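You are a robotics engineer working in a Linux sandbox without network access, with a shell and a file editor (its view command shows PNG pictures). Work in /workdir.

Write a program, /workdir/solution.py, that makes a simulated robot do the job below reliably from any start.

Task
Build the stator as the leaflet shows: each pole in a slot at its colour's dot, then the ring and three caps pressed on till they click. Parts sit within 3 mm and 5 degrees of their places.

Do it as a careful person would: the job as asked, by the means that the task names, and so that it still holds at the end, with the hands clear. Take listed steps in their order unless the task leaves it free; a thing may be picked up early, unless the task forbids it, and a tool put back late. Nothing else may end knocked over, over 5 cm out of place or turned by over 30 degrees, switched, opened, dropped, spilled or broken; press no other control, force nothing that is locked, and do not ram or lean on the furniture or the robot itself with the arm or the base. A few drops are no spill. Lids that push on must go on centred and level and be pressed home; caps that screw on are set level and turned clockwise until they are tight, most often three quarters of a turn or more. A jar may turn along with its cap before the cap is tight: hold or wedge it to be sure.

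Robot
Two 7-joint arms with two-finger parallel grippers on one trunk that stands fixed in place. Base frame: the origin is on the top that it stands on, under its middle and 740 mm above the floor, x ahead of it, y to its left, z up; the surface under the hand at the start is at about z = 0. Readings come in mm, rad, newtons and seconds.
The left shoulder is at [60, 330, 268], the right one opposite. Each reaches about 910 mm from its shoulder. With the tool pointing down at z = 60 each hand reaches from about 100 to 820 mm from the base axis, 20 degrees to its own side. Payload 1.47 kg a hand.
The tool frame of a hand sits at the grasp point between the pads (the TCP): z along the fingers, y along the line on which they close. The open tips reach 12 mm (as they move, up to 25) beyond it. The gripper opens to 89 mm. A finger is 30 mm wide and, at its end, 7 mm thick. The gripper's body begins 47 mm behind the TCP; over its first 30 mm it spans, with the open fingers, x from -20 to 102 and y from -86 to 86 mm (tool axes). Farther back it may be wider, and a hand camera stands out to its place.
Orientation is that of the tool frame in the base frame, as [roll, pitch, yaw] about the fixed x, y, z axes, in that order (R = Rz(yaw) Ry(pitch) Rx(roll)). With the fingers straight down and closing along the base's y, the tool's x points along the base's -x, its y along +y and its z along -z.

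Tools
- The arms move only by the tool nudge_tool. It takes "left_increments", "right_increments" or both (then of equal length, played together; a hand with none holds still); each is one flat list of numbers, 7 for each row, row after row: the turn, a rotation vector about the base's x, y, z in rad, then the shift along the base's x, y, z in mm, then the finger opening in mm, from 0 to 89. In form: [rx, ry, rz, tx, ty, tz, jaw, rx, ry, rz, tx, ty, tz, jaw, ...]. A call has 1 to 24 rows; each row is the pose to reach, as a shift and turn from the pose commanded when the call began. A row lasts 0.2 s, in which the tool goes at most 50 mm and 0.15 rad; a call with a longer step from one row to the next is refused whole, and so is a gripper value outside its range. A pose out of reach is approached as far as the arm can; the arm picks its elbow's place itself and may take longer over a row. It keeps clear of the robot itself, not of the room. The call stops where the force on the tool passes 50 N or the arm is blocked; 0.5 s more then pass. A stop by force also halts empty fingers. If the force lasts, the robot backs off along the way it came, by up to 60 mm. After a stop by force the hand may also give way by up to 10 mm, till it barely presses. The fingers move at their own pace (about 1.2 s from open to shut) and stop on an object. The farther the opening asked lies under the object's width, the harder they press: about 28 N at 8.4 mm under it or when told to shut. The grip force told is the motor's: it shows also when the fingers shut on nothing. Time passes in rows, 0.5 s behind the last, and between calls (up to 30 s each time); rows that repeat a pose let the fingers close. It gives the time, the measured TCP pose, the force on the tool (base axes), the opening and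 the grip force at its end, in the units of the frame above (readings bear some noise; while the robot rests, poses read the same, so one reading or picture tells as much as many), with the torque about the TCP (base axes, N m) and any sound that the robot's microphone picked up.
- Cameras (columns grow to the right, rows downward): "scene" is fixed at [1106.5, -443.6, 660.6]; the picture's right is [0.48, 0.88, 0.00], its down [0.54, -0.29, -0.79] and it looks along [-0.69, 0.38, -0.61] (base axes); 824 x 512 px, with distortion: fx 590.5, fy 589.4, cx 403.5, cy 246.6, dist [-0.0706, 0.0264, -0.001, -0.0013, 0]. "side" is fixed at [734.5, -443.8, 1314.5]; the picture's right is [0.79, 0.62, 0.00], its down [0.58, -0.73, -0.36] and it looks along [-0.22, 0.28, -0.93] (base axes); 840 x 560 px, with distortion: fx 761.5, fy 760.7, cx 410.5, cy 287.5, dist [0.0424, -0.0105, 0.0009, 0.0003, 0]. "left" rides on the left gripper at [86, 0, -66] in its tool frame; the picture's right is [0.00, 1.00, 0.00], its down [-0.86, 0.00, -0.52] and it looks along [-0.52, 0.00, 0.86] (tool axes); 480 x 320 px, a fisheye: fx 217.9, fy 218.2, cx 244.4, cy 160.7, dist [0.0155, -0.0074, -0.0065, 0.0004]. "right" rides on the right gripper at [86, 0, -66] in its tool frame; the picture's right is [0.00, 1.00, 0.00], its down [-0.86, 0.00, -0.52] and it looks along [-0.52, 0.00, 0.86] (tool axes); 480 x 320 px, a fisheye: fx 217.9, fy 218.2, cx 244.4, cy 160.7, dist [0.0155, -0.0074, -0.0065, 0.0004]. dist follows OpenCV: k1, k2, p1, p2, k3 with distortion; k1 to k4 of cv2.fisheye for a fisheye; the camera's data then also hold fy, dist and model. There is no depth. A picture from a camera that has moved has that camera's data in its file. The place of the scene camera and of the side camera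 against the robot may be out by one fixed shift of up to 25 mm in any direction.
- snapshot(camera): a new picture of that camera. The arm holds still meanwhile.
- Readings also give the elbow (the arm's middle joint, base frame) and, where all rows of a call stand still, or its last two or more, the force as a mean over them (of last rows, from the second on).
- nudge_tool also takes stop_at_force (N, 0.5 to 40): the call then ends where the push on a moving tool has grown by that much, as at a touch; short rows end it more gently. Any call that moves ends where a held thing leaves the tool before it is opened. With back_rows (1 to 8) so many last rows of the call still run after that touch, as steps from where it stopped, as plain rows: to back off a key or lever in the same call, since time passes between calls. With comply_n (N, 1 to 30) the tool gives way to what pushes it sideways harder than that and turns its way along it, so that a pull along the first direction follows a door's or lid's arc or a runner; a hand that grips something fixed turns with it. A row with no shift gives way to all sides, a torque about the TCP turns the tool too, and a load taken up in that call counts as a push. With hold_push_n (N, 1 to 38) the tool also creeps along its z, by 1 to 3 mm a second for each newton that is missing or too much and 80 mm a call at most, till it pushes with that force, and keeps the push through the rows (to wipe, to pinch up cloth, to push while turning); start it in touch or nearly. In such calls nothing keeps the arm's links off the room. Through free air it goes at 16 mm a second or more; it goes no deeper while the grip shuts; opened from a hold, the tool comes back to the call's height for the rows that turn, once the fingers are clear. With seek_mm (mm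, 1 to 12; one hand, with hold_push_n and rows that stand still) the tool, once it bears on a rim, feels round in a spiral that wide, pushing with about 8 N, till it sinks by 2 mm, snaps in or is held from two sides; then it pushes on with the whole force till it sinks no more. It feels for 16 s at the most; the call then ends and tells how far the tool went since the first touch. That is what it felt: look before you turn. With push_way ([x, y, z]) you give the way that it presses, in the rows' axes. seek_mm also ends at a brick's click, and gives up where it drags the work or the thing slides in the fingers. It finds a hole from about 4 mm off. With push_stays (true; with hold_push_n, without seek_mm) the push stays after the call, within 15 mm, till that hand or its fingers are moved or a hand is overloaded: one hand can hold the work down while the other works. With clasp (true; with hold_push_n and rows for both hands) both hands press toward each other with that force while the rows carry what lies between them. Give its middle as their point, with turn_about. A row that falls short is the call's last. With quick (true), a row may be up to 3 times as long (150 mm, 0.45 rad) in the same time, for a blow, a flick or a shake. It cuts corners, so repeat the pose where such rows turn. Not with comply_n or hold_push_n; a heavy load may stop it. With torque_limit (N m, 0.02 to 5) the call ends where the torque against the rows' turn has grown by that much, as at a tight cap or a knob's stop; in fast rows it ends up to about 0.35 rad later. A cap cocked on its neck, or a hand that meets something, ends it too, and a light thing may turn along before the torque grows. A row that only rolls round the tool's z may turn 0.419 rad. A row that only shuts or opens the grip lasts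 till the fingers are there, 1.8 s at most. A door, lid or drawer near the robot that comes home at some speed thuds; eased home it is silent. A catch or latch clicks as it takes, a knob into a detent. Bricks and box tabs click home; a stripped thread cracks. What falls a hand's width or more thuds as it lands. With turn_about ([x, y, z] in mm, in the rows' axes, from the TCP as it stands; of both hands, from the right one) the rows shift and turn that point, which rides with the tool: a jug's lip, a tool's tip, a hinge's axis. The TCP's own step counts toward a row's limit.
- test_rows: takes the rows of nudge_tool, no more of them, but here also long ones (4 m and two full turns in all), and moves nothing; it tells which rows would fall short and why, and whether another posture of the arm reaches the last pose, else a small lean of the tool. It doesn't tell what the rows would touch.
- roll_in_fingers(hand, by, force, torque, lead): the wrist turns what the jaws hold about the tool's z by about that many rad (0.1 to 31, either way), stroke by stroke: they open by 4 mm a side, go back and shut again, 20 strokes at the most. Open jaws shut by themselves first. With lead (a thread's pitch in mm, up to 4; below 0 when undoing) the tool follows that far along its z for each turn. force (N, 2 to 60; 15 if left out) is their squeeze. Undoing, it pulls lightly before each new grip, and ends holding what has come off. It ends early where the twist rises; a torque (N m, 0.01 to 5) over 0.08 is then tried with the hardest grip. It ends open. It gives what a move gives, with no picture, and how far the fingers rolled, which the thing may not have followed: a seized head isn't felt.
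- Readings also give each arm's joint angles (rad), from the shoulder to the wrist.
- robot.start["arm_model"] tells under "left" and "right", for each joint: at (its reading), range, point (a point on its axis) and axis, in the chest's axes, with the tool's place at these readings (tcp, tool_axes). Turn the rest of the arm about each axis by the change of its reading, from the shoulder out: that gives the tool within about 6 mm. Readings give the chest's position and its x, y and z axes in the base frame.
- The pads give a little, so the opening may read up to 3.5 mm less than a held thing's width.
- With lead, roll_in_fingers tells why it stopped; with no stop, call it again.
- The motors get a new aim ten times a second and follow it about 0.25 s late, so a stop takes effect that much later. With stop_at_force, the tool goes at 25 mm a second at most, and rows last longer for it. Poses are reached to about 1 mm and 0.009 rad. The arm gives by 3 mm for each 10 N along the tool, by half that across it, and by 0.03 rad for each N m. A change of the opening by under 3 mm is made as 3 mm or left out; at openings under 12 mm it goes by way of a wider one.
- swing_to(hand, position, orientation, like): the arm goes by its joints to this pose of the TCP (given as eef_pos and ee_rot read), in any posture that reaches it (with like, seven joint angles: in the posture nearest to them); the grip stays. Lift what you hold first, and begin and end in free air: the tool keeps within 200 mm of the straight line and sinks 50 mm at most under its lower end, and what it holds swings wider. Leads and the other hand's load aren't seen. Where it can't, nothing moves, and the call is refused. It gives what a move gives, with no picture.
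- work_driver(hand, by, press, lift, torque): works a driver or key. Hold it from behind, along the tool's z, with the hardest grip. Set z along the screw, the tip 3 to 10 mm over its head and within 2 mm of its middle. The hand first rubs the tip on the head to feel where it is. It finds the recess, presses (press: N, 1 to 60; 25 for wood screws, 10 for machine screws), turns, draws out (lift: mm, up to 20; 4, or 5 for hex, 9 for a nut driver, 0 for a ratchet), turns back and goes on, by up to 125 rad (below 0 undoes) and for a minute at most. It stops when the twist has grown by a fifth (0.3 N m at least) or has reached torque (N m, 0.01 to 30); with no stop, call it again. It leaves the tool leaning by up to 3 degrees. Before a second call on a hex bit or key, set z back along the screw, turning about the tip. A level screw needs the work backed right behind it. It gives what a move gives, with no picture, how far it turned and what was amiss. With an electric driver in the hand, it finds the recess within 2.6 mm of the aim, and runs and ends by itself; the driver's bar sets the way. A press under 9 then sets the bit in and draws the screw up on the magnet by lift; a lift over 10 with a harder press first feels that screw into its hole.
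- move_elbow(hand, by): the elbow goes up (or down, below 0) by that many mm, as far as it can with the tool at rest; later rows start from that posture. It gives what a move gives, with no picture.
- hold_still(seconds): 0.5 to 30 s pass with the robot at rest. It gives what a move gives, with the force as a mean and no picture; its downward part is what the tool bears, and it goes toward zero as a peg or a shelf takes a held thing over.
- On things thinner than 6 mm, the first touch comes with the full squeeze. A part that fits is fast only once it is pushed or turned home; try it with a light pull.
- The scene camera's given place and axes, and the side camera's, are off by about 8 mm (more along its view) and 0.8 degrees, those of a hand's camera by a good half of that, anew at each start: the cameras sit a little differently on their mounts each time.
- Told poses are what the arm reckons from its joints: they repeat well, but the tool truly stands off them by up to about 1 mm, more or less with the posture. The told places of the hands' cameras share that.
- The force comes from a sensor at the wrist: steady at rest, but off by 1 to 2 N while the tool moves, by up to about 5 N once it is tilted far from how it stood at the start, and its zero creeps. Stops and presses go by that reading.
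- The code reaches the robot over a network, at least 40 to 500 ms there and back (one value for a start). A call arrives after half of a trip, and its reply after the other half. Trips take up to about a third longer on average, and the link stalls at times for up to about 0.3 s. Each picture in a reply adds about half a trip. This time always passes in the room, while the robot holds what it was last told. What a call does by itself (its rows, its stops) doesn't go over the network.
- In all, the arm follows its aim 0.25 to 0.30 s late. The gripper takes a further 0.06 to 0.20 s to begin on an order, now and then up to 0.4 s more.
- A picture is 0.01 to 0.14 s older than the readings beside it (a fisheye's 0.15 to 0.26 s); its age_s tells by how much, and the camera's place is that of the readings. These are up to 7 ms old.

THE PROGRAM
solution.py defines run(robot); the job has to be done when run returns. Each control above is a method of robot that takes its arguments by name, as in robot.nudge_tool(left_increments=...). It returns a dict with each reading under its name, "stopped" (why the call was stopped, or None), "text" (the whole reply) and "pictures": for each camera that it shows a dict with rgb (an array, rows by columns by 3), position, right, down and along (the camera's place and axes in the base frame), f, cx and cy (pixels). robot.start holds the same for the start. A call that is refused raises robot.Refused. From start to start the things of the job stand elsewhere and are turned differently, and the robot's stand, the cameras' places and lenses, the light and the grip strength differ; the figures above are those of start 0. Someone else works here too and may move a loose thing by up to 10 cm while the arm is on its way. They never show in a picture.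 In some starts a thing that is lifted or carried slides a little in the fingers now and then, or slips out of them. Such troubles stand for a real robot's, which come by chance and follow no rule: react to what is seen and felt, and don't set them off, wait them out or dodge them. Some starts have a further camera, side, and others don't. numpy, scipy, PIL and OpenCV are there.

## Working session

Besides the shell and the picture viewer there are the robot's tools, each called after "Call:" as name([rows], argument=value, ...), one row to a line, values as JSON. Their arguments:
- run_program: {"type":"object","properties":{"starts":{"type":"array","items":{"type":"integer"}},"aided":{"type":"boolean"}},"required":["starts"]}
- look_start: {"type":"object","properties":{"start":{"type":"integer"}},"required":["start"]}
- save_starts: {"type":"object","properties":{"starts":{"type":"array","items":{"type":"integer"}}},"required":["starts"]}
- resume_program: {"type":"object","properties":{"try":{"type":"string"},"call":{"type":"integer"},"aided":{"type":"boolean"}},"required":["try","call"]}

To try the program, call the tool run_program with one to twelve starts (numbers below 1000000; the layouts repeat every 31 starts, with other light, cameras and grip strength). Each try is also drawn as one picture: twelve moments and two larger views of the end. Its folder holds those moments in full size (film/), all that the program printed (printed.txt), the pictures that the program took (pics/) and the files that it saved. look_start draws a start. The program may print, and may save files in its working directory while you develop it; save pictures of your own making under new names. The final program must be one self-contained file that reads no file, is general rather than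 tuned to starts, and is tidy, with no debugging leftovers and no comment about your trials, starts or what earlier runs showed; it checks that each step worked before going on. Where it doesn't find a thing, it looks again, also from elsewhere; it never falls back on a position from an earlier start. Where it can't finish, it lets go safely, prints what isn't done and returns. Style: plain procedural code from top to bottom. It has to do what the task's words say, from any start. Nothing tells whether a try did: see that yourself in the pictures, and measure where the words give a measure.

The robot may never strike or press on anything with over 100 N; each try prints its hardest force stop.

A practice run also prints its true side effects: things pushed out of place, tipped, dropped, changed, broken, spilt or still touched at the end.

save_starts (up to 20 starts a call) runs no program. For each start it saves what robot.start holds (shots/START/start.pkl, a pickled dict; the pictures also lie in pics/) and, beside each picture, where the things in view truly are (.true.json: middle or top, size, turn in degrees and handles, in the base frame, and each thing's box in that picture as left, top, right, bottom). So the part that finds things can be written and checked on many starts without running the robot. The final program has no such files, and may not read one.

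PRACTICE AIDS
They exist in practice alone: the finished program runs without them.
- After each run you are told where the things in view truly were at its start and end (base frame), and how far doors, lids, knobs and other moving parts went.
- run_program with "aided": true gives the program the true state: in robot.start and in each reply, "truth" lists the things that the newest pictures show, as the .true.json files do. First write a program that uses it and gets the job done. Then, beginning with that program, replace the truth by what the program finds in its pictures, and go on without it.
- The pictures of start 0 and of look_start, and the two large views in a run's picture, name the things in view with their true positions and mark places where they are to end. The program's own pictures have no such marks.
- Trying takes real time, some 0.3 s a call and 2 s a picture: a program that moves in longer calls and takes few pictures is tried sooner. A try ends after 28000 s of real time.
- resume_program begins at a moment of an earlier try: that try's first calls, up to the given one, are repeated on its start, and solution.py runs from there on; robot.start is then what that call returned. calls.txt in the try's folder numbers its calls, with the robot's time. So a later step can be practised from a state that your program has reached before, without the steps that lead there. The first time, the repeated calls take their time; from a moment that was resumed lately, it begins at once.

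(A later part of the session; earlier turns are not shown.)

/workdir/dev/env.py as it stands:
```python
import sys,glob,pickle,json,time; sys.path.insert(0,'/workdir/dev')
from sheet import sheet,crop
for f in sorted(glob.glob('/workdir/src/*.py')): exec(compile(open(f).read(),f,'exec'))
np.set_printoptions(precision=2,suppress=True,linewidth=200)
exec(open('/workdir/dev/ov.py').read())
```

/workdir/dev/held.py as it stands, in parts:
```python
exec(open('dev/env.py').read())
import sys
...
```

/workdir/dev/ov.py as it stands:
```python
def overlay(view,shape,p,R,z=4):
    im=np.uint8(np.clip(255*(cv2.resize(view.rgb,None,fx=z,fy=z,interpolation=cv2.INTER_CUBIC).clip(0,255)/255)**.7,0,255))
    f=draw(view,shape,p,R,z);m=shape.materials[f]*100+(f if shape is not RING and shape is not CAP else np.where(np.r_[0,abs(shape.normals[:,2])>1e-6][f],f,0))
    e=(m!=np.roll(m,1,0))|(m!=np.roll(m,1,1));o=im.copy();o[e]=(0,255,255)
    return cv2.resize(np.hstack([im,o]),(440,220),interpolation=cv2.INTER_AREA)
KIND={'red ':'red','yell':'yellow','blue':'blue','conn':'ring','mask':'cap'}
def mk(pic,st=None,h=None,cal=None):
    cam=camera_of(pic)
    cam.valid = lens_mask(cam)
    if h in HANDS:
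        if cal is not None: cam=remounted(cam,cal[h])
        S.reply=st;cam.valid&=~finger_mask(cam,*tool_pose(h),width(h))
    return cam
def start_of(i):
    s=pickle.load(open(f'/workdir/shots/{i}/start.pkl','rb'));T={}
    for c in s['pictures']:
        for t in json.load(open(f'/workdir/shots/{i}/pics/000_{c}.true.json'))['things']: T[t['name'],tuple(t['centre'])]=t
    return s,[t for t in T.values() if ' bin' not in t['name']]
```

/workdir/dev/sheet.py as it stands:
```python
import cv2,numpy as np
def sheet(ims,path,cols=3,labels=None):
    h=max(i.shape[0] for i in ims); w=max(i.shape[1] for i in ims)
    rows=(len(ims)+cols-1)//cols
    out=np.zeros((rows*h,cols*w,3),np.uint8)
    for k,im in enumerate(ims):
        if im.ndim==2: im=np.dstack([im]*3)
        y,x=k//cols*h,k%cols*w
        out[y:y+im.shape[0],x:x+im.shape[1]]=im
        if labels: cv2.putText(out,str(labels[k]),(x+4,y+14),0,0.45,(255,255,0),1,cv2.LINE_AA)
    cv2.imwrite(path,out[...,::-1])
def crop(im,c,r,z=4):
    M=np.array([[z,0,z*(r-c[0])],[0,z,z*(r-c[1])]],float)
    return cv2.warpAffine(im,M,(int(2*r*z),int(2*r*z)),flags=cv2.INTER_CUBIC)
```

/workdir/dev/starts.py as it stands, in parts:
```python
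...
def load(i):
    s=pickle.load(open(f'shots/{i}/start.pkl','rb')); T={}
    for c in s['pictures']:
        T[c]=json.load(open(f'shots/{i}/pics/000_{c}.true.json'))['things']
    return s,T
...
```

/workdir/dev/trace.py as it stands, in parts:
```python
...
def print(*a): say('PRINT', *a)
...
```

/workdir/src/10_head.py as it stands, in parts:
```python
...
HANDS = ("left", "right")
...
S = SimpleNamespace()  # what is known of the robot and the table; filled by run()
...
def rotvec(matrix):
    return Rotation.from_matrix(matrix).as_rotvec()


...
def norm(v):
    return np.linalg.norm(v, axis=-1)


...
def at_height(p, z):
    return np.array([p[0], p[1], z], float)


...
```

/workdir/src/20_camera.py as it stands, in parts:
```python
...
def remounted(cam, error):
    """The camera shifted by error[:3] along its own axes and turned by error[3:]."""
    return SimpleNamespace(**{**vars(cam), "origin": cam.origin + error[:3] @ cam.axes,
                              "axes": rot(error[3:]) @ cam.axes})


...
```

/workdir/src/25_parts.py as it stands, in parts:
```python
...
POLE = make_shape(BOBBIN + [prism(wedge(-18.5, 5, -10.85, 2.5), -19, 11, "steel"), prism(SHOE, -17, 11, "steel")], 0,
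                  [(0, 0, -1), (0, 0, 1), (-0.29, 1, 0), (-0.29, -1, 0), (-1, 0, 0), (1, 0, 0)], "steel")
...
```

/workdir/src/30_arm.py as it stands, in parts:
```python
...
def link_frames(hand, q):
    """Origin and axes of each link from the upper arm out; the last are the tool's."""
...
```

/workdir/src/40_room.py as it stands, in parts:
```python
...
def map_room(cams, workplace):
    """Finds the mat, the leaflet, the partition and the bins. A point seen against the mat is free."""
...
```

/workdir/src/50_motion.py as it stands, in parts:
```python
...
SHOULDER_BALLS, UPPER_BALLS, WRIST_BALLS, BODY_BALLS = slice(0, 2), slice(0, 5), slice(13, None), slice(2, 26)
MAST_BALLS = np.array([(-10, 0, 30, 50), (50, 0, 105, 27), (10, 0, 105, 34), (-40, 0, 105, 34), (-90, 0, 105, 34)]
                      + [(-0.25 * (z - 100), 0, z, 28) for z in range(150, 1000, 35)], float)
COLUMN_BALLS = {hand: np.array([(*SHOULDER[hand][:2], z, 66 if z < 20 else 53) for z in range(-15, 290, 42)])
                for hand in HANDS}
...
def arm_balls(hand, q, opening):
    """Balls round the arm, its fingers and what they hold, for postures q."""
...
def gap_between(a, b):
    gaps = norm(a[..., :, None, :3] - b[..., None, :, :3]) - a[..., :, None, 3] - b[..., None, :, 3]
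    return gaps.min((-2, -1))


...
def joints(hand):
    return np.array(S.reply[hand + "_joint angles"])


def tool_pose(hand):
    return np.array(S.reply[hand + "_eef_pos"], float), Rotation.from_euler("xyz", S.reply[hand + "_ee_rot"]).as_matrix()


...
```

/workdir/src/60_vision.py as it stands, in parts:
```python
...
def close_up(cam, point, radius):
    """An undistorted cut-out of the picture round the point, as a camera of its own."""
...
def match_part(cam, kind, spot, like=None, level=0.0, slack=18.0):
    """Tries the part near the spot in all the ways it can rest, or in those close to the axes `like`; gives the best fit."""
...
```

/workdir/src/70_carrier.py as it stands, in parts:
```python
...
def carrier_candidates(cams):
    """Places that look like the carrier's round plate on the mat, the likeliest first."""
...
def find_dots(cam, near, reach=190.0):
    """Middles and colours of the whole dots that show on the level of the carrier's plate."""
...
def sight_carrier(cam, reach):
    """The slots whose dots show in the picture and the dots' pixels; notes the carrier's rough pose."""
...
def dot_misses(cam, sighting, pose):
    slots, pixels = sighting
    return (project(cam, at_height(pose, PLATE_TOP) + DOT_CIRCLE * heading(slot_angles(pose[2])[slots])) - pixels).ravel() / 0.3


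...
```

Call:
run_program(starts=[0,2,5,20], aided=true)

```text
start 0: the program ran to its end; ended at 271 s after 187 calls; force stops 0; side effects: none; picture: runs/012_start0/film.png
truly, at the start (base frame, mm): stator carrier middle [472.0, 46.0, 32.0], turned -179.0 degrees; red stator pole middle [437.0, -137.0, 19.0], turned 58.0 degrees; yellow stator pole middle [658.0, -23.0, 19.0], turned -155.0 degrees; blue stator pole middle [322.0, -108.0, 19.0], turned -86.0 degrees; red stator pole middle [609.0, -94.0, 19.0], turned -106.0 degrees; yellow stator pole middle [231.0, 10.0, 19.0], turned 66.0 degrees; blue stator pole middle [526.0, -151.0, 19.0], turned -168.0 degrees; red stator pole middle [158.0, -120.0, 19.0], turned -99.0 degrees; yellow stator pole middle [434.0, -69.0, 19.0], turned -98.0 degrees; blue stator pole middle [589.0, 66.0, 19.0], turned 73.0 degrees; connection ring middle [173.0, 105.0, 14.0], turned 111.0 degrees; masking cap middle [712.0, -17.0, 9.0], turned -56.0 degrees; masking cap middle [828.0, -49.0, 9.0], turned 131.0 degrees; masking cap middle [635.0, 148.0, 9.0], turned 7.0 degrees; stator leaflet middle [439.0, 328.0, 133.0], turned -4.0 degrees
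truly, at the end (base frame, mm): stator carrier middle [472.0, 46.0, 32.0], turned -179.0 degrees; red stator pole middle [437.0, -137.0, 19.0], turned 58.0 degrees; yellow stator pole middle [658.0, -23.0, 19.0], turned -155.0 degrees; blue stator pole middle [322.0, -108.0, 19.0], turned -86.0 degrees; red stator pole middle [609.0, -94.0, 19.0], turned -106.0 degrees; yellow stator pole middle [231.0, 10.0, 19.0], turned 66.0 degrees; blue stator pole middle [526.0, -151.0, 19.0], turned -168.0 degrees; red stator pole middle [158.0, -120.0, 19.0], turned -99.0 degrees; yellow stator pole middle [434.0, -69.0, 19.0], turned -98.0 degrees; blue stator pole middle [589.0, 66.0, 19.0], turned 73.0 degrees; connection ring middle [173.0, 105.0, 14.0], turned 111.0 degrees; masking cap middle [712.0, -17.0, 9.0], turned -56.0 degrees; masking cap middle [828.0, -49.0, 9.0], turned 131.0 degrees; masking cap middle [635.0, 148.0, 9.0], turned 7.0 degrees; stator leaflet middle [439.0, 328.0, 133.0], turned -4.0 degrees
calls 187 pics 58 cpu 18 6 prints;  S.loose]}')
                                                                                          ^^^^^^^^^^^^^^^^^^^^^^^^^^^^^^^^^^^^^^^^^^
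AttributeError: 'int' object has no attribute 'round'

start 2: the program ran to its end; ended at 1508 s after 852 calls; force stops 0; side effects: none; picture: runs/012_start2/film.png
truly, at the start (base frame, mm): stator carrier middle [265.0, 300.0, 32.0], turned -118.0 degrees; red stator pole middle [217.0, 457.0, 19.0], turned -159.0 degrees; yellow stator pole middle [422.0, 93.0, 19.0], turned -164.0 degrees; blue stator pole middle [194.0, 524.0, 19.0], turned 42.0 degrees; red stator pole middle [411.0, 245.0, 19.0], turned 26.0 degrees; yellow stator pole middle [495.0, 279.0, 19.0], turned 177.0 degrees; blue stator pole middle [271.0, 102.0, 19.0], turned 103.0 degrees; red stator pole middle [305.0, 599.0, 19.0], turned -116.0 degrees; yellow stator pole middle [473.0, 337.0, 19.0], turned -167.0 degrees; blue stator pole middle [476.0, 212.0, 19.0], turned -97.0 degrees; connection ring middle [420.0, 449.0, 14.0], turned -116.0 degrees; masking cap middle [373.0, 131.0, 9.0], turned -78.0 degrees; masking cap middle [328.0, -51.0, 9.0], turned -161.0 degrees; masking cap middle [413.0, 29.0, 9.0], turned 27.0 degrees; blue stator bench bin middle [705.0, -120.0, 50.0], turned -88.0 degrees; stator leaflet middle [646.0, 347.0, 133.0], turned -86.0 degrees
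truly, at the end (base frame, mm): stator carrier middle [265.0, 300.0, 32.0], turned -118.0 degrees; red stator pole middle [267.0, 258.0, 31.0], turned -88.0 degrees; yellow stator pole middle [224.0, 291.0, 31.0], turned -168.0 degrees; blue stator pole middle [249.0, 338.0, 31.0], turned 112.0 degrees; red stator pole middle [300.0, 323.0, 31.0], turned 33.0 degrees; yellow stator pole middle [278.0, 340.0, 31.0], turned 72.0 degrees; blue stator pole middle [240.0, 267.0, 31.0], turned -128.0 degrees; red stator pole middle [227.0, 319.0, 31.0], turned 152.0 degrees; yellow stator pole middle [293.0, 269.0, 31.0], turned -48.0 degrees; blue stator pole middle [306.0, 294.0, 31.0], turned -8.0 degrees; connection ring middle [420.0, 449.0, 14.0], turned -116.0 degrees; masking cap middle [373.0, 131.0, 9.0], turned -78.0 degrees; masking cap middle [328.0, -51.0, 9.0], turned -161.0 degrees; masking cap middle [413.0, 29.0, 9.0], turned 27.0 degrees; stator leaflet middle [646.0, 347.0, 133.0], turned -86.0 degrees
calls 852 pics 102 cpu 198 10 prints; ndex = install(kind, places)
  File "solution.py", line 1408, in install
    if S.robot.n > 520: raise RuntimeError('enough')
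                        ^^^^^^^^^^^^^^^^^^^^^^^^^^^^
RuntimeError: enough

start 5: the program ran to its end; ended at 409 s after 262 calls; force stops 0; side effects: none; picture: runs/012_start5/film.png
truly, at the start (base frame, mm): stator carrier middle [281.0, 307.0, 32.0], turned -88.0 degrees; red stator pole middle [146.0, 428.0, 19.0], turned -160.0 degrees; yellow stator pole middle [344.0, 91.0, 19.0], turned 132.0 degrees; blue stator pole middle [333.0, 510.0, 19.0], turned -28.0 degrees; red stator pole middle [455.0, 295.0, 19.0], turned -173.0 degrees; yellow stator pole middle [490.0, 382.0, 19.0], turned 61.0 degrees; blue stator pole middle [290.0, 160.0, 19.0], turned 67.0 degrees; red stator pole middle [196.0, 504.0, 19.0], turned 133.0 degrees; yellow stator pole middle [406.0, 423.0, 19.0], turned -177.0 degrees; blue stator pole middle [385.0, 178.0, 19.0], turned -28.0 degrees; connection ring middle [460.0, 549.0, 14.0], turned 132.0 degrees; masking cap middle [247.0, 72.0, 9.0], turned 17.0 degrees; masking cap middle [420.0, -79.0, 9.0], turned 81.0 degrees; masking cap middle [436.0, 116.0, 9.0], turned -63.0 degrees
truly, at the end (base frame, mm): stator carrier middle [281.0, 307.0, 32.0], turned -88.0 degrees; red stator pole middle [286.0, 402.0, 18.0], turned -144.0 degrees; yellow stator pole middle [344.0, 91.0, 19.0], turned 132.0 degrees; blue stator pole middle [333.0, 510.0, 19.0], turned -28.0 degrees; red stator pole middle [303.0, 272.0, 31.0], turned -57.0 degrees; yellow stator pole middle [490.0, 382.0, 19.0], turned 61.0 degrees; blue stator pole middle [290.0, 160.0, 19.0], turned 67.0 degrees; red stator pole middle [196.0, 504.0, 19.0], turned 133.0 degrees; yellow stator pole middle [406.0, 423.0, 19.0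], turned -177.0 degrees; blue stator pole middle [385.0, 178.0, 19.0], turned -28.0 degrees; connection ring middle [460.0, 549.0, 14.0], turned 132.0 degrees; masking cap middle [247.0, 72.0, 9.0], turned 17.0 degrees; masking cap middle [420.0, -79.0, 9.0], turned 81.0 degrees; masking cap middle [436.0, 116.0, 9.0], turned -63.0 degrees; stator leaflet middle [643.0, 398.0, 133.0], turned -90.0 degrees; blue stator bench bin middle [705.0, -120.0, 50.0], turned -88.0 degrees
calls 262 pics 49 cpu 90 14 prints;  262 PRINT Not done: red.

start 20: the program ran to its end; ended at 925 s after 559 calls; force stops 0; side effects: none; picture: runs/012_start20/film.png
truly, at the start (base frame, mm): stator carrier middle [245.0, 255.0, 32.0], turned -94.0 degrees; red stator pole middle [212.0, 434.0, 19.0], turned 137.0 degrees; yellow stator pole middle [382.0, 141.0, 19.0], turned -149.0 degrees; blue stator pole middle [291.0, 468.0, 19.0], turned -177.0 degrees; red stator pole middle [304.0, 62.0, 19.0], turned 138.0 degrees; yellow stator pole middle [411.0, 351.0, 19.0], turned 157.0 degrees; blue stator pole middle [101.0, 224.0, 19.0], turned -39.0 degrees; red stator pole middle [168.0, 496.0, 19.0], turned -94.0 degrees; yellow stator pole middle [389.0, 276.0, 19.0], turned -28.0 degrees; blue stator pole middle [430.0, 46.0, 19.0], turned -120.0 degrees; connection ring middle [367.0, 449.0, 14.0], turned -89.0 degrees; masking cap middle [313.0, 119.0, 9.0], turned -72.0 degrees; masking cap middle [352.0, -44.0, 9.0], turned -78.0 degrees; masking cap middle [357.0, 69.0, 9.0], turned -61.0 degrees; blue stator bench bin middle [655.0, -170.0, 50.0], turned -88.0 degrees; stator leaflet middle [588.0, 321.0, 133.0], turned -97.0 degrees
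truly, at the end (base frame, mm): stator carrier middle [246.0, 255.0, 32.0], turned -93.0 degrees; red stator pole middle [264.0, 218.0, 31.0], turned -63.0 degrees; yellow stator pole middle [212.0, 231.0, 31.0], turned -145.0 degrees; blue stator pole middle [286.0, 267.0, 31.0], turned 15.0 degrees; red stator pole middle [204.0, 258.0, 31.0], turned 176.0 degrees; yellow stator pole middle [241.0, 297.0, 31.0], turned 96.0 degrees; blue stator pole middle [101.0, 224.0, 19.0], turned -39.0 degrees; red stator pole middle [269.0, 290.0, 31.0], turned 57.0 degrees; yellow stator pole middle [284.0, 238.0, 31.0], turned -23.0 degrees; blue stator pole middle [430.0, 46.0, 19.0], turned -120.0 degrees; connection ring middle [367.0, 449.0, 14.0], turned -89.0 degrees; masking cap middle [313.0, 119.0, 9.0], turned -72.0 degrees; masking cap middle [352.0, -44.0, 9.0], turned -78.0 degrees; masking cap middle [357.0, 69.0, 9.0], turned -61.0 degrees; stator leaflet middle [588.0, 321.0, 133.0], turned -97.0 degrees; blue stator bench bin middle [655.0, -170.0, 50.0], turned -88.0 degrees
calls 559 pics 71 cpu 140 5 prints; ndex = install(kind, places)
  File "solution.py", line 1408, in install
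    if S.robot.n > 520: raise RuntimeError('enough')
                        ^^^^^^^^^^^^^^^^^^^^^^^^^^^^
RuntimeError: enough
```

```bash
cd /workdir; ls -l --time-style=full-iso runs/012*/trace.txt | cut -c30-; for s in 0 2 5 20; do echo "-- $s"; grep -E "PRINT|REFUSED|calibrate" runs/012_start$s/trace.txt | cut -c1-130 | awk '{$1="";print}' | uniq -c; done; grep -hE "first|after|seek" runs/012_start{2,20}/trace.txt | cut -c1-250 | head -48
```

```text
6 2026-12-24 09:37:50.958509240 +0000 runs/012_start0/trace.txt
3 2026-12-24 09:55:48.116806008 +0000 runs/012_start2/trace.txt
2 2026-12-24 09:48:06.069601132 +0000 runs/012_start20/trace.txt
7 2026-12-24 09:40:40.038562344 +0000 runs/012_start5/trace.txt
-- 0
      3  PRINT Measuring with the left hand: the views of the carrier do not agree.
      3  PRINT Measuring with the right hand: the views of the carrier do not agree.
-- 2
      1  calibrate -> left 8 [4.1 0.9 5.3] [-1.6 2. -1.2] [263.4 300.9 0. ] 352.4 stat[265, 300, 32]y-118t0
      1  calibrate -> right 8 [-0.2 8.2 -0.8] [-0.6 -0.3 -2.5] [265. 300.3 0. ] 352.6 stat[265, 300, 32]y-118t0
      1  REFUSED swing_to it found no way there; nothing moved [-0.75, -0.52, 0.35, 2.65, -2.1, -0.52, 0.1] {'left': [-0.62, -0.45, 0.
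      1  PRINT red: the left arm cannot swing there (it found no way there; nothing moved); trying again.
      1  PRINT blue: stopped (left hand): the held thing left the tool; the commanded pose is now the measured one; trying again.
      1  REFUSED swing_to it found no way there; nothing moved [0.59, -0.52, -0.55, 2.65, 2.04, -0.49, -1.95] {'left': [0.28, -0.53, -
      1  PRINT blue: the left arm cannot swing there (it found no way there; nothing moved); trying again.
      5  PRINT blue: no hand can take the part where it lies; trying again.
      1  REFUSED swing_to it found no way there; nothing moved [0.79, -0.41, -0.32, 2.55, 2.1, -0.5, -1.67] {'left': [0.7, -0.31, 0.01
      1  PRINT blue: the left arm cannot swing there (it found no way there; nothing moved); trying again.
      1  REFUSED swing_to it found no way there; nothing moved [0.87, -0.49, -0.44, 2.62, 2.1, -0.5, -2.13] {'left': [0.82, -0.45, -0.
      1  PRINT blue: the left arm cannot swing there (it found no way there; nothing moved); trying again.
-- 5
      1  calibrate -> left 8 [-1.2 4.5 12.7] [ 1.3 -4.9 -0.1] [281.9 307.3 0. ] -17.7 stat[281, 307, 32]y-88t0
      1  calibrate -> right 8 [0.7 0.1 0.7] [ -3.7 -10.7 -0.2] [281.5 306.8 0. ] -17.5 stat[281, 307, 32]y-88t0
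      1  PRINT red: stopped (left hand): the held thing left the tool; the commanded pose is now the measured one; trying again.
     12  PRINT red: no hand can take the part where it lies; trying again.
      1  PRINT Not done: red.
-- 20
      1  calibrate -> left 8 [-1.8 -3.8 -1.1] [ 5. -8.5 5.8] [245.6 254.6 0. ] 376.5 stat[245, 255, 32]y-94t0
      1  calibrate -> right 8 [-5.7 -4.7 4.4] [1. 3.8 0.2] [245.1 254.4 0. ] 376.2 stat[245, 255, 32]y-94t0
      1  REFUSED swing_to it found no way there; nothing moved [0.8, -0.51, -0.29, 2.7, 1.52, -0.19, -1.87] {'left': [0.62, -0.54, -0.
      1  PRINT red: the left arm cannot swing there (it found no way there; nothing moved); trying again.
      1  REFUSED swing_to it found no way there; nothing moved [0.52, -0.38, -0.22, 2.57, 1.63, -0.02, -2.12] {'left': [0.62, -0.54, -
      1  PRINT red: the left arm cannot swing there (it found no way there; nothing moved); trying again.
      1  REFUSED swing_to it found no way there; nothing moved [0.8, -0.47, -0.47, 2.62, 2.08, -0.5, -1.44] {'left': [0.45, -0.42, -0.
      1  PRINT yellow: the left arm cannot swing there (it found no way there; nothing moved); trying again.
      1  PRINT blue: there is no free way for the left arm; trying again.
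      1  REFUSED swing_to it found no way there; nothing moved [0.76, -0.34, 0.23, 2.06, 0.08, 1.42, -0.08] {'left': [0.41, -0.34, 0.0
      1  PRINT blue: the left arm cannot swing there (it found no way there; nothing moved); trying again.
 124    first [ 0.  -0.4 22.4]
 125    . nudge {'hold_push_n': 8, 'seek_mm': 2} [299.6 324.8  68.6] [-0.7, 0.1, 0.3] 23.7  it sank and bears again, or is held from two sides; the commanded pose is now the measured one ['the left tool went since the first touch: [-0.3, 1.1, -22.0]'
 125    after [0.7 0.7 0.3]
 168    first [-0.1  0.4 22.7]
 169    . nudge {'hold_push_n': 8, 'seek_mm': 2} [266.1 256.9  68.6] [-0.7, 0.5, 0.2] 23.7  it sank and bears again, or is held from two sides; the commanded pose is now the measured one ['the left tool went since the first touch: [-0.4, -0.6, -22.1]
 169    after [ 1.3 -0.  -0. ]
 260    first [-0.3 -0.1 23.5]
 261    . nudge {'hold_push_n': 8, 'seek_mm': 2} [227.  320.8  68.2] [-1.0, 0.4, 0.4] 23.7  it sank and bears again, or is held from two sides; the commanded pose is now the measured one ['the right tool went since the first touch: [-0.9, 0.0, -22.8]
 261    after [ 0.8  0.  -0. ]
 310    first [-0.1  0.1 23. ]
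 311    . nudge {'hold_push_n': 8, 'seek_mm': 2} [292.6 267.7  74.9] [-0.2, 0.1, -0.1] 23.7  it sank and bears again, or is held from two sides; the commanded pose is now the measured one ['the left tool went since the first touch: [0.1, -1.5, -16.0]
 311    after [ 1.5 -1.1  6.4]
 359    first [-0.4 -0.8 22.9]
 360    . nudge {'hold_push_n': 8, 'seek_mm': 2} [223.9 289.6  74.6] [-1.1, -0.5, 0.5] 23.7  it sank and bears again, or is held from two sides; the commanded pose is now the measured one ['the right tool went since the first touch: [0.0, -2.3, -17.0
 360    after [0.1 1.5 5.7]
 410    first [ 0.1 -0.3  6.3]
 458    first [ 0.1  0.3 23.5]
 459    . nudge {'hold_push_n': 8, 'seek_mm': 2} [306.6 293.5  74.9] [-0.4, -0.4, -0.1] 23.7  it sank and bears again, or is held from two sides; the commanded pose is now the measured one ['the left tool went since the first touch: [0.3, -1.3, -15.9
 459    after [ 0.8 -1.7  6.9]
 504    first [ 0.5 -0.2  6.7]
 843    first [-0.3  0.6 23. ]
 844    . nudge {'hold_push_n': 8, 'seek_mm': 2} [246.9 339.7  74.7] [-5.5, 2.1, 7.2] 23.7  ['the left tool went since the first touch: [-0.4, 0.2, -0.2]']
 844    after [-0.   1.   6.2]
 200    first [-0.2 -0.4 22.2]
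 201    . nudge {'hold_push_n': 8, 'seek_mm': 2} [264.  215.3  69. ] [-0.3, -0.4, 0.1] 23.6  it sank and bears again, or is held from two sides; the commanded pose is now the measured one ['the right tool went since the first touch: [0.1, -1.2, -22.2
 201    after [ 0.9 -0.7  0. ]
 244    first [ 0.3 -0.  -0.1]
 301    first [ 0.2  0.2 23.1]
 302    . nudge {'hold_push_n': 8, 'seek_mm': 2} [266.4 292.   69.5] [0.2, -0.4, -0.2] 23.6  it sank and bears again, or is held from two sides; the commanded pose is now the measured one ['the left tool went since the first touch: [-1.7, 1.0, -22.6]
 302    after [-0.1  2.3  0.5]
 352    first [-0.5 -0.1  6.5]
 402    first [-0.7 -0.1 22.9]
 403    . nudge {'hold_push_n': 8, 'seek_mm': 2} [211.  228.9  74.6] [-1.0, -0.4, 0.2] 23.6  it sank and bears again, or is held from two sides; the commanded pose is now the measured one ['the right tool went since the first touch: [-0.7, -0.6, -16.
 403    after [ 0.3 -0.2  6.3]
 491    first [ 0.5 -0.2 22.1]
 492    . nudge {'hold_push_n': 8, 'seek_mm': 2} [241.3 297.5  75. ] [-3.8, 0.6, 4.2] 23.6  ['the right tool went since the first touch: [0.1, -0.2, 0.1]']
 492    after [ 0.6 -0.1  6.7]
 551    first [-0.1 -0.4  7.3]
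```

```bash
cd /workdir; cat >> dev/ov.py <<'E'
def cam_of(e):
    pic=dict(e['pic']);pic['rgb']=cv2.imdecode(pic['rgb'],1);return mk(pic,e['st'],e['cam'],e['mount'])
def say(*a): print(*a)
def setup(run):
    L=pickle.load(open(f'/workdir/runs/{run}/log.pkl','rb'))
    S.held=dict.fromkeys(HANDS);S.jaw=dict.fromkeys(HANDS,89.);S.random=np.random.default_rng(0);S.calibrated=list(HANDS);S.loose=[];S.refused={h:[] for h in HANDS};S.dot_colours=np.zeros((9,3));S.yaw=0.;S.key=0
    cams=[cam_of(e) for e in L[:8]];S.centre=carrier_candidates(cams)[0];map_room(cams,S.centre)
    return L
E
cat > dev/t16.py <<'E'
exec(open('dev/env.py').read())
L=setup('012_start0');print(S.centre,[(e['n'],e['cam'][0]) for e in L[8:22]])
cams=[cam_of(e) for e in L[10:18]]
views=[(cam,s) for cam in cams for s in [sight_carrier(cam,140)] if s]
def misses(x): return np.concatenate([dot_misses(remounted(cam,x[:6]),s,x[6:]) for cam,s in views]+[x[:6]/(5,5,5,.01,.01,.01)])
r=least_squares(misses,np.r_[np.zeros(6),S.centre[:2],S.yaw],loss='soft_l1');print(r.x,S.dot_colours.T)
for cam,s in views: print(s[0],dot_misses(remounted(cam,r.x[:6]),s,r.x[6:]).round(1))
sheet([c.rgb for c in cams[:3]],'view/a.png',3)
E
python dev/t16.py
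cat > dev/t17.py <<'E'
exec(open('dev/env.py').read())
import re
S.held=dict.fromkeys(HANDS)
def feats(h,q):
    b=arm_balls(h,q,60);w=b[WRIST_BALLS];return np.array([gap_between(w,b[UPPER_BALLS]),gap_between(w,COLUMN_BALLS[h]),gap_between(b[2:],MAST_BALLS),gap_between(b[-14:],b[9:13]),gap_between(b[9:],b[:2])]).round()
ok=[]
for d in sorted(glob.glob('runs/01[2-9]*')):
    for n,name,k,aim,r in pickle.load(open(d+'/calls.pkl','rb')):
        if name=='swing_to': ok.append((k['hand'],np.array(k['like']),np.array(r[k['hand']+'_joint angles'])))
    for l in open(d+'/trace.txt'):
        if 'REFUSED' in l:
            goal=np.array(eval(re.search(r'\[.*?\]',l).group()));qs={k:np.array(v) for k,v in eval(l[l.index('{'):]).items()}
            print('REF',qs['left'],goal,feats('left',goal),link_frames('left',goal)[-1][0].round(),gap_between(arm_balls('left',goal,60),arm_balls('right',qs['right'],89)).round())
print(len(ok),'max dev',np.percentile([norm(a-b) for h,a,b in ok],[50,90,99,100]))
for h,a,b in sorted(ok,key=lambda o:o[2][5])[:14]: print('ok ',h[0],a,b,feats(h,b))
E
python dev/t17.py
```

```text
[470.  45.   0.] [(26, 's'), (28, 's'), (32, 'l'), (35, 'l'), (38, 'l'), (41, 'l'), (45, 'l'), (48, 'l'), (51, 'l'), (54, 'l'), (58, 'l'), (61, 'l'), (64, 'l'), (67, 'l')]
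[ -1.45  -4.02   4.1    0.01   0.    -0.01 472.8   44.95   0.2 ] [[0. 0. 7. 0. 0. 4. 0. 0. 6.]
 [6. 0. 0. 6. 0. 0. 0. 0. 0.]
 [0. 8. 0. 0. 5. 0. 0. 2. 0.]]
[2 8 3 4 1] [-0.   0.8 -0.7  0.   0.2  0.4  0.7 -0.  -0.8  0.9]
[2 8 3 0 1] [ 1.2  0.1 -0.  -0.8  1.3 -0.6 -0.1 -0.1  0.4 -0. ]
[2 8 3 0 4 1] [-0.2  0.7 -1.   0.2  0.2  0.2 -1.3  0.8  1.   0.2 -0.8  1. ]
[5 2 8 3 0 4 7 1] [ 0.4 -0.5 -0.3 -0.1 -0.5 -0.3 -0.2 -0.2 -1.1 -0.   0.1 -0.2 -0.9 -1.  -0.8 -0. ]
[5 2 3 4 1] [ 0.1 -0.2 -0.9  0.6 -0.7  0.7 -0.2  0.1 -1.6  0.4]
[5 8 0 7 1] [ 0.8 -2.3  0.6 -1.6  0.8 -1.7  0.1 -1.4  1.3 -1.4]
[8 2 0 1] [-344.7  -47.3  138.1  268.8 -285.3  177.8  -84.4  300.4]
[2 5 0 3 1 4] [ 268.6  189.9   10.1 -308.6 -154.1  261.6  340.   -29.9   63.8  301.   230.7 -233.4]
REF [-0.62 -0.45  0.09  2.62 -1.41 -0.04 -0.37] [-0.75 -0.52  0.35  2.65 -2.1  -0.52  0.1 ] [111. 122. 162. 142. 118.] [426. 330. 222.] 308.0
REF [ 0.28 -0.53 -0.44  2.68  1.28 -0.02 -1.65] [ 0.59 -0.52 -0.55  2.65  2.04 -0.49 -1.95] [ 99. 121. 242. 144. 110.] [414. 446. 201.] 261.0
REF [ 0.7  -0.31  0.01  2.48  1.43 -0.04 -1.09] [ 0.79 -0.41 -0.32  2.55  2.1  -0.5  -1.67] [132. 147. 250. 144. 148.] [454. 296. 236.] 437.0
REF [ 0.82 -0.45 -0.19  2.62  1.46 -0.03 -2.03] [ 0.87 -0.49 -0.44  2.62  2.1  -0.5  -2.13] [112. 129. 259. 144. 121.] [434. 308. 215.] 439.0
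REF [ 0.62 -0.54 -0.51  2.67  2.11 -0.6  -2.06] [ 0.8  -0.51 -0.29  2.7   1.52 -0.19 -1.87] [ 92. 102. 255. 164. 104.] [479. 218. 262.] 322.0
REF [ 0.62 -0.54 -0.51  2.67  2.11 -0.6  -2.06] [ 0.52 -0.38 -0.22  2.57  1.63 -0.02 -2.12] [122. 135. 235. 173. 140.] [523. 264. 267.] 367.0
REF [ 0.45 -0.42 -0.26  2.6   1.39 -0.03 -0.58] [ 0.8  -0.47 -0.47  2.62  2.08 -0.5  -1.44] [110. 129. 253. 144. 121.] [436. 346. 208.] 196.0
REF [ 0.41 -0.34  0.09  2.06  0.03  1.42 -0.02] [ 0.76 -0.34  0.23  2.06  0.08  1.42 -0.08] [227. 290. 195. 167. 248.] [252.   2. 337.] -9.0
374 max dev [0.03 0.11 0.24 0.76]
ok  l [-2.   -0.77  0.68  2.28 -2.46 -1.37  0.62] [-1.95 -0.74  0.67  2.27 -2.49 -1.34  0.67] [ 86. 139. 195.  62.  86.]
ok  l [-1.44 -0.61  0.75  2.41 -2.6  -1.16 -0.16] [-1.4  -0.59  0.73  2.41 -2.63 -1.15 -0.13] [ 32.  92. 173.  84.  32.]
ok  l [ 1.   -0.61 -0.24  2.48  2.72 -1.02 -0.32] [ 0.99 -0.61 -0.24  2.48  2.72 -1.02 -0.33] [ 62. 105. 253.  97.  62.]
ok  l [-2.22  0.52  2.44  2.62  2.75 -0.97 -2.23] [-2.07  0.59  2.36  2.63  2.66 -1.   -2.11] [ 18.  69. 278.  99.  18.]
ok  l [ 0.34 -0.52 -0.67  2.64  2.76 -0.97 -2.35] [ 0.38 -0.54 -0.68  2.64  2.73 -0.98 -2.31] [ 18.  61. 230. 101.  18.]
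ok  l [ 0.34 -0.48 -0.76  2.59  2.74 -0.96 -1.33] [ 0.36 -0.49 -0.76  2.59  2.73 -0.96 -1.31] [ 34.  79. 229. 103.  34.]
ok  l [-1.99 -0.49  0.74  2.59 -2.75 -0.96  1.52] [-1.98 -0.49  0.73  2.6  -2.75 -0.95  1.53] [ 35.  82. 210. 104.  35.]
ok  l [-0.89 -0.45  0.82  2.55 -2.74 -0.95 -0.95] [-0.85 -0.44  0.79  2.55 -2.76 -0.94 -0.93] [ 30.  59. 160. 105.  30.]
ok  l [ 1.41 -0.43 -0.83  2.53  2.76 -0.94  0.9 ] [ 1.37 -0.41 -0.81  2.53  2.78 -0.94  0.87] [ 33.  63. 261. 106.  33.]
ok  l [-1.97  0.39  2.23  2.31  2.55 -0.74 -2.  ] [-1.86  0.45  2.17  2.33  2.44 -0.79 -1.89] [148. 206. 283. 120. 148.]
ok  l [ 0.21 -0.53 -0.62  2.74  2.29 -0.67 -1.42] [ 0.2  -0.54 -0.61  2.75  2.28 -0.67 -1.41] [ 66. 104. 221. 130.  66.]
ok  l [ 0.3  -0.62 -0.49  2.76  2.19 -0.59 -1.8 ] [ 0.33 -0.63 -0.51  2.76  2.17 -0.61 -1.77] [ 73.  95. 229. 135.  73.]
ok  l [ 0.61 -0.54 -0.5   2.67  2.12 -0.59 -2.07] [ 0.62 -0.54 -0.51  2.67  2.11 -0.6  -2.06] [ 99. 117. 245. 136. 102.]
ok  l [-1.72  0.25  2.01  2.    2.35 -0.52 -1.78] [-1.65  0.3   1.98  2.02  2.24 -0.56 -1.69] [199. 270. 284. 139. 235.]
```

View /workdir/view/a.png

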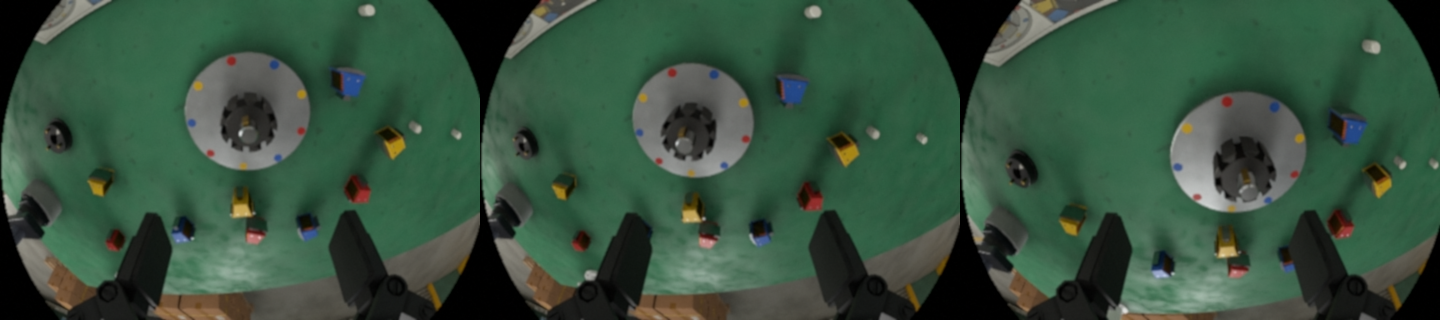

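```bash
cd /workdir; grep -B12 -A6 "left the tool" runs/012_start5/trace.txt | grep -v "    \. " | cut -c1-150 | tail -12; grep -A14 "PRINT blue: stopped" runs/012_start2/trace.txt | grep -v "    \. " | cut -c1-150|head -8; cat > dev/t16.py <<'E'
exec(open('dev/env.py').read())
L=setup('012_start5');ims=[]
for e in L[-12:-9]:
    cam=cam_of(e);ims.append(cam.rgb);t=[t for t in e['truth'] if norm(np.array(t['centre'][:2])-(286,402))<9][0]
print(t)
for e in L[-12:-6]:
    cam=cam_of(e);f=match_part(cam,'red',np.array(t['centre']))
    if f: ims.append(cv2.resize(overlay(close_up(cam,f.p,45),POLE,f.p,f.R),(480,240)))
sheet(ims[:6],'view/a.png',3)
E
python dev/t16.py
```

```text
 170 match_part -> red [260.5 701.1  19. ] y-69.1 up1.0 mis0.07 mk1.0 li0.90 red [260, 700, 19]y-69t0
 170 pick_up left cost 4.2 index 2 tilt 0>0 [ 0.  -1.1 37.5]
 174 match_part -> red [260.5 700.6  19. ] y-68.9 up1.0 mis0.10 mk1.0 li1.09 red [260, 700, 19]y-69t0
 177 match_part -> red [260.  700.3  19. ] y-69.2 up1.0 mis0.13 mk1.0 li1.07 red [260, 700, 19]y-69t0
 188 pick_up -> held [ 1.2 -1.1 37. ] w23.4
 190 PRINT red: stopped (left hand): the held thing left the tool; the commanded pose is now the measured one; trying again.
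 196 match_part -> red [287.7 402.   18.5] y-52.5 up-0.0 mis0.43 mk0.7 li0.89 red [286, 402, 18]y-144t90
 196 PRINT red: no hand can take the part where it lies; trying again.
 202 match_part -> red [288.  402.6  18.5] y126.4 up0.0 mis0.35 mk0.0 li0.86 red [286, 402, 18]y-144t90
 202 PRINT red: no hand can take the part where it lies; trying again.
 208 match_part -> red [286.1 400.5  18.5] y-53.6 up0.0 mis0.33 mk0.0 li0.88 red [286, 402, 18]y-144t90
 208 PRINT red: no hand can take the part where it lies; trying again.
 540 PRINT blue: stopped (left hand): the held thing left the tool; the commanded pose is now the measured one; trying again.
 546 match_part -> blue [311.8 484.1  19. ] y50.7 up1.0 mis0.08 mk0.9 li0.80 blue[313, 484, 19]y52t0
 546 pick_up left cost 7.8 index 3 tilt 0>0 [ 0.   1.1 37.5]
 550 match_part -> blue [312.1 484.4  19. ] y51.7 up1.0 mis0.11 mk0.7 li0.93 blue[313, 484, 19]y52t0
 553 match_part -> blue [311.9 484.3  19. ] y52.1 up1.0 mis0.13 mk1.0 li0.94 blue[313, 484, 19]y52t0
 564 pick_up -> held [ 0.8  1.1 37.9] w23.7
 567 REFUSED swing_to it found no way there; nothing moved [0.59, -0.52, -0.55, 2.65, 2.04, -0.49, -1.95] {'left': [0.28, -0.53, -0.44, 2.68, 1.28, -0
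 567 PRINT blue: the left arm cannot swing there (it found no way there; nothing moved); trying again.
{'name': 'red stator pole', 'centre': [286.0, 402.0, 18.0], 'size': [37.0, 35.0, 38.0], 'yaw': -144.0, 'tilt': 90, 'foot_top_z': [0.0, 37.0]}
```

View /workdir/view/a.png

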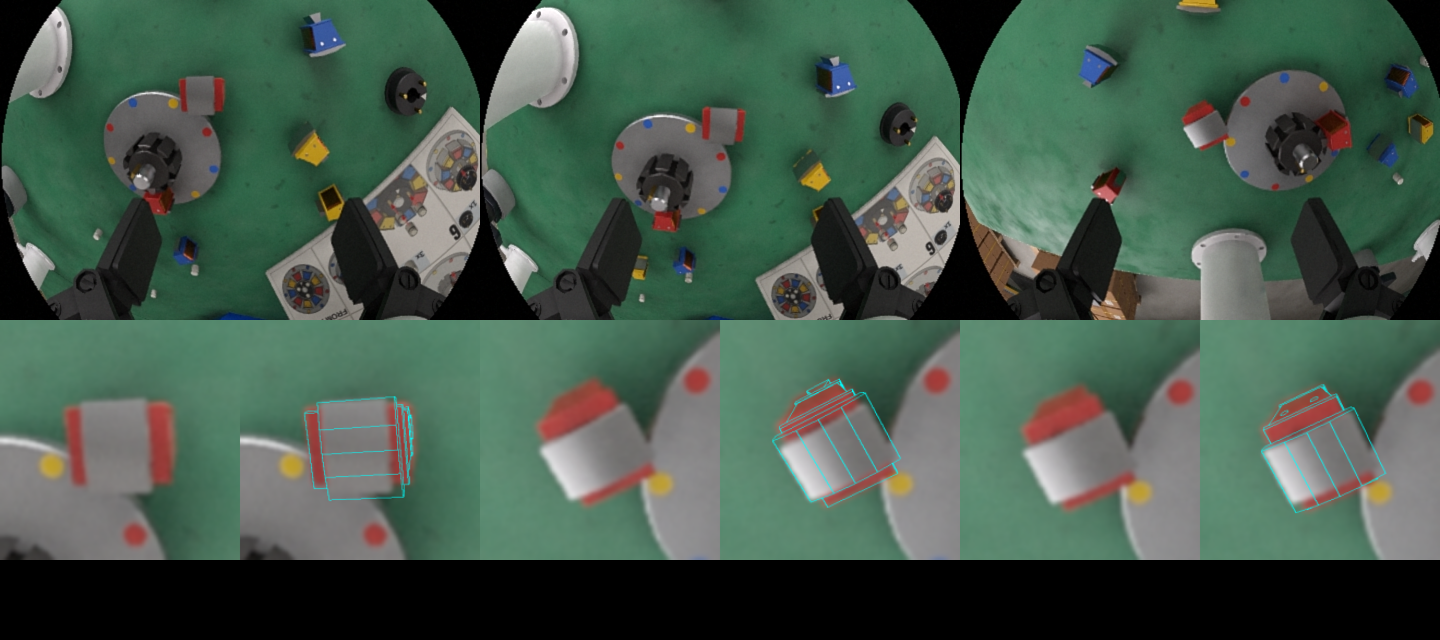

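```bash
cd /workdir; cat > dev/t18.py <<'E'
exec(open('dev/env.py').read())
C=pickle.load(open('runs/012_start20/calls.pkl','rb'))
for (n,name,k,aim,r),nx in zip(C,C[1:]):
    if 482<n<500:
        h='right';S.reply=r;p,R=tool_pose(h);print(n,name[:5],r['clock'],'err',p-nx[3][h][0],(rotvec(R@nx[3][h][1].T)*1000).round(),'z',p[2],r[h+'_contact_force'],r[h+'_width'])
E
python dev/t18.py
cat > dev/t19.py <<'E'
exec(open('dev/env.py').read())
res=[]
for run in ('012_start2','012_start20','012_start5'):
    L=setup(run)
    for e in L[10:]:
        if e['cam'] not in HANDS: continue
        cam=cam_of(e);t=[t for t in e['truth'] if 'carrier' in t['name']]
        if not t or norm(np.array(e['st'][e['cam']+'_eef_pos'][:2])-t[0]['centre'][:2])>50 or not e['mount'][e['cam']].any(): continue
        res.append(len(find_dots(cam,at_height(t[0]['centre'],0),100)))
    print(run,res);res=[]
E
python dev/t19.py
```

```text
483 nudge 768.0 err [ 0.42  0.33 -0.2 ] [-0. -1. -3.] z 101.1 [-0.2, -0.5, -1.8] 23.6
484 hold_ 769.1 err [ 0.42  0.33 -0.1 ] [-0. -1. -3.] z 101.2 [-0.2, -0.5, -1.8] 23.6
485 nudge 770.4 err [-0.55 -0.13  0.2 ] [-2. -3.  3.] z 101.6 [-0.1, -0.6, -1.8] 23.6
486 hold_ 771.5 err [-0.55 -0.13  0.1 ] [-2. -3.  3.] z 101.5 [-0.1, -0.6, -1.8] 23.6
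487 nudge 772.7 err [-0.13  0.   -0.1 ] [1. 4. 0.] z 101.1 [-0.2, -0.3, -1.8] 23.6
488 hold_ 773.8 err [-0.03  0.   -0.1 ] [1. 4. 0.] z 101.1 [-0.2, -0.4, -1.7] 23.6
489 nudge 775.1 err [0.39 0.24 0.21] [-0.  2. -2.] z 101.6 [-0.3, -0.4, -1.8] 23.6
490 nudge 777.1 err [0. 0. 0.] [0. 0. 0.] z 90.5 [-0.2, -0.4, -1.5] 23.6
491 hold_ 778.2 err [-0.1  0.2 -0.1] [0. 0. 2.] z 90.4 [-0.2, -0.4, -2.1] 23.6
492 nudge 796.2 err [0. 0. 0.] [0. 0. 0.] z 75.0 [-3.8, 0.6, 4.2] 23.6
493 nudge 797.5 err [-0.1  0.  -1.1] [-9. -2. 10.] z 74.9 [-4.2, -0.1, 4.2] 23.6
494 nudge 799.1 err [-0.1 -0.1 -1.2] [-10.  -2.  10.] z 74.8 [-0.4, -0.5, -0.4] 29.3
495 nudge 800.4 err [ 3.  -2.6 -5.1] [-10.  -2.  10.] z 86.9 [-0.3, -0.4, -0.4] 29.3
496 nudge 801.8 err [ 3.1 -2.5 -5.1] [-10.  -2.   6.] z 86.9 [-0.3, -0.3, -0.4] 0.0
497 nudge 803.1 err [ 3.78 -2.93 -4.5 ] [-8. -3.  1.] z 83.5 [-0.3, -0.5, -0.3] 0.0
498 nudge 805.2 err [0. 0. 0.] [0. 0. 0.] z 74.4 [0.0, -0.3, 0.4] 0.0
499 hold_ 806.4 err [-0.1 -0.1  0. ] [0. 0. 0.] z 74.4 [-0.2, -0.7, 0.1] 0.0
012_start2 [7, 7, 6, 6, 5, 5, 5, 6, 4, 4, 5, 4, 4, 4, 4, 4, 4, 4]
012_start20 [7, 6, 5, 5, 6, 5, 5, 5, 6, 5, 5, 4, 5, 4]
012_start5 [7, 7]
```

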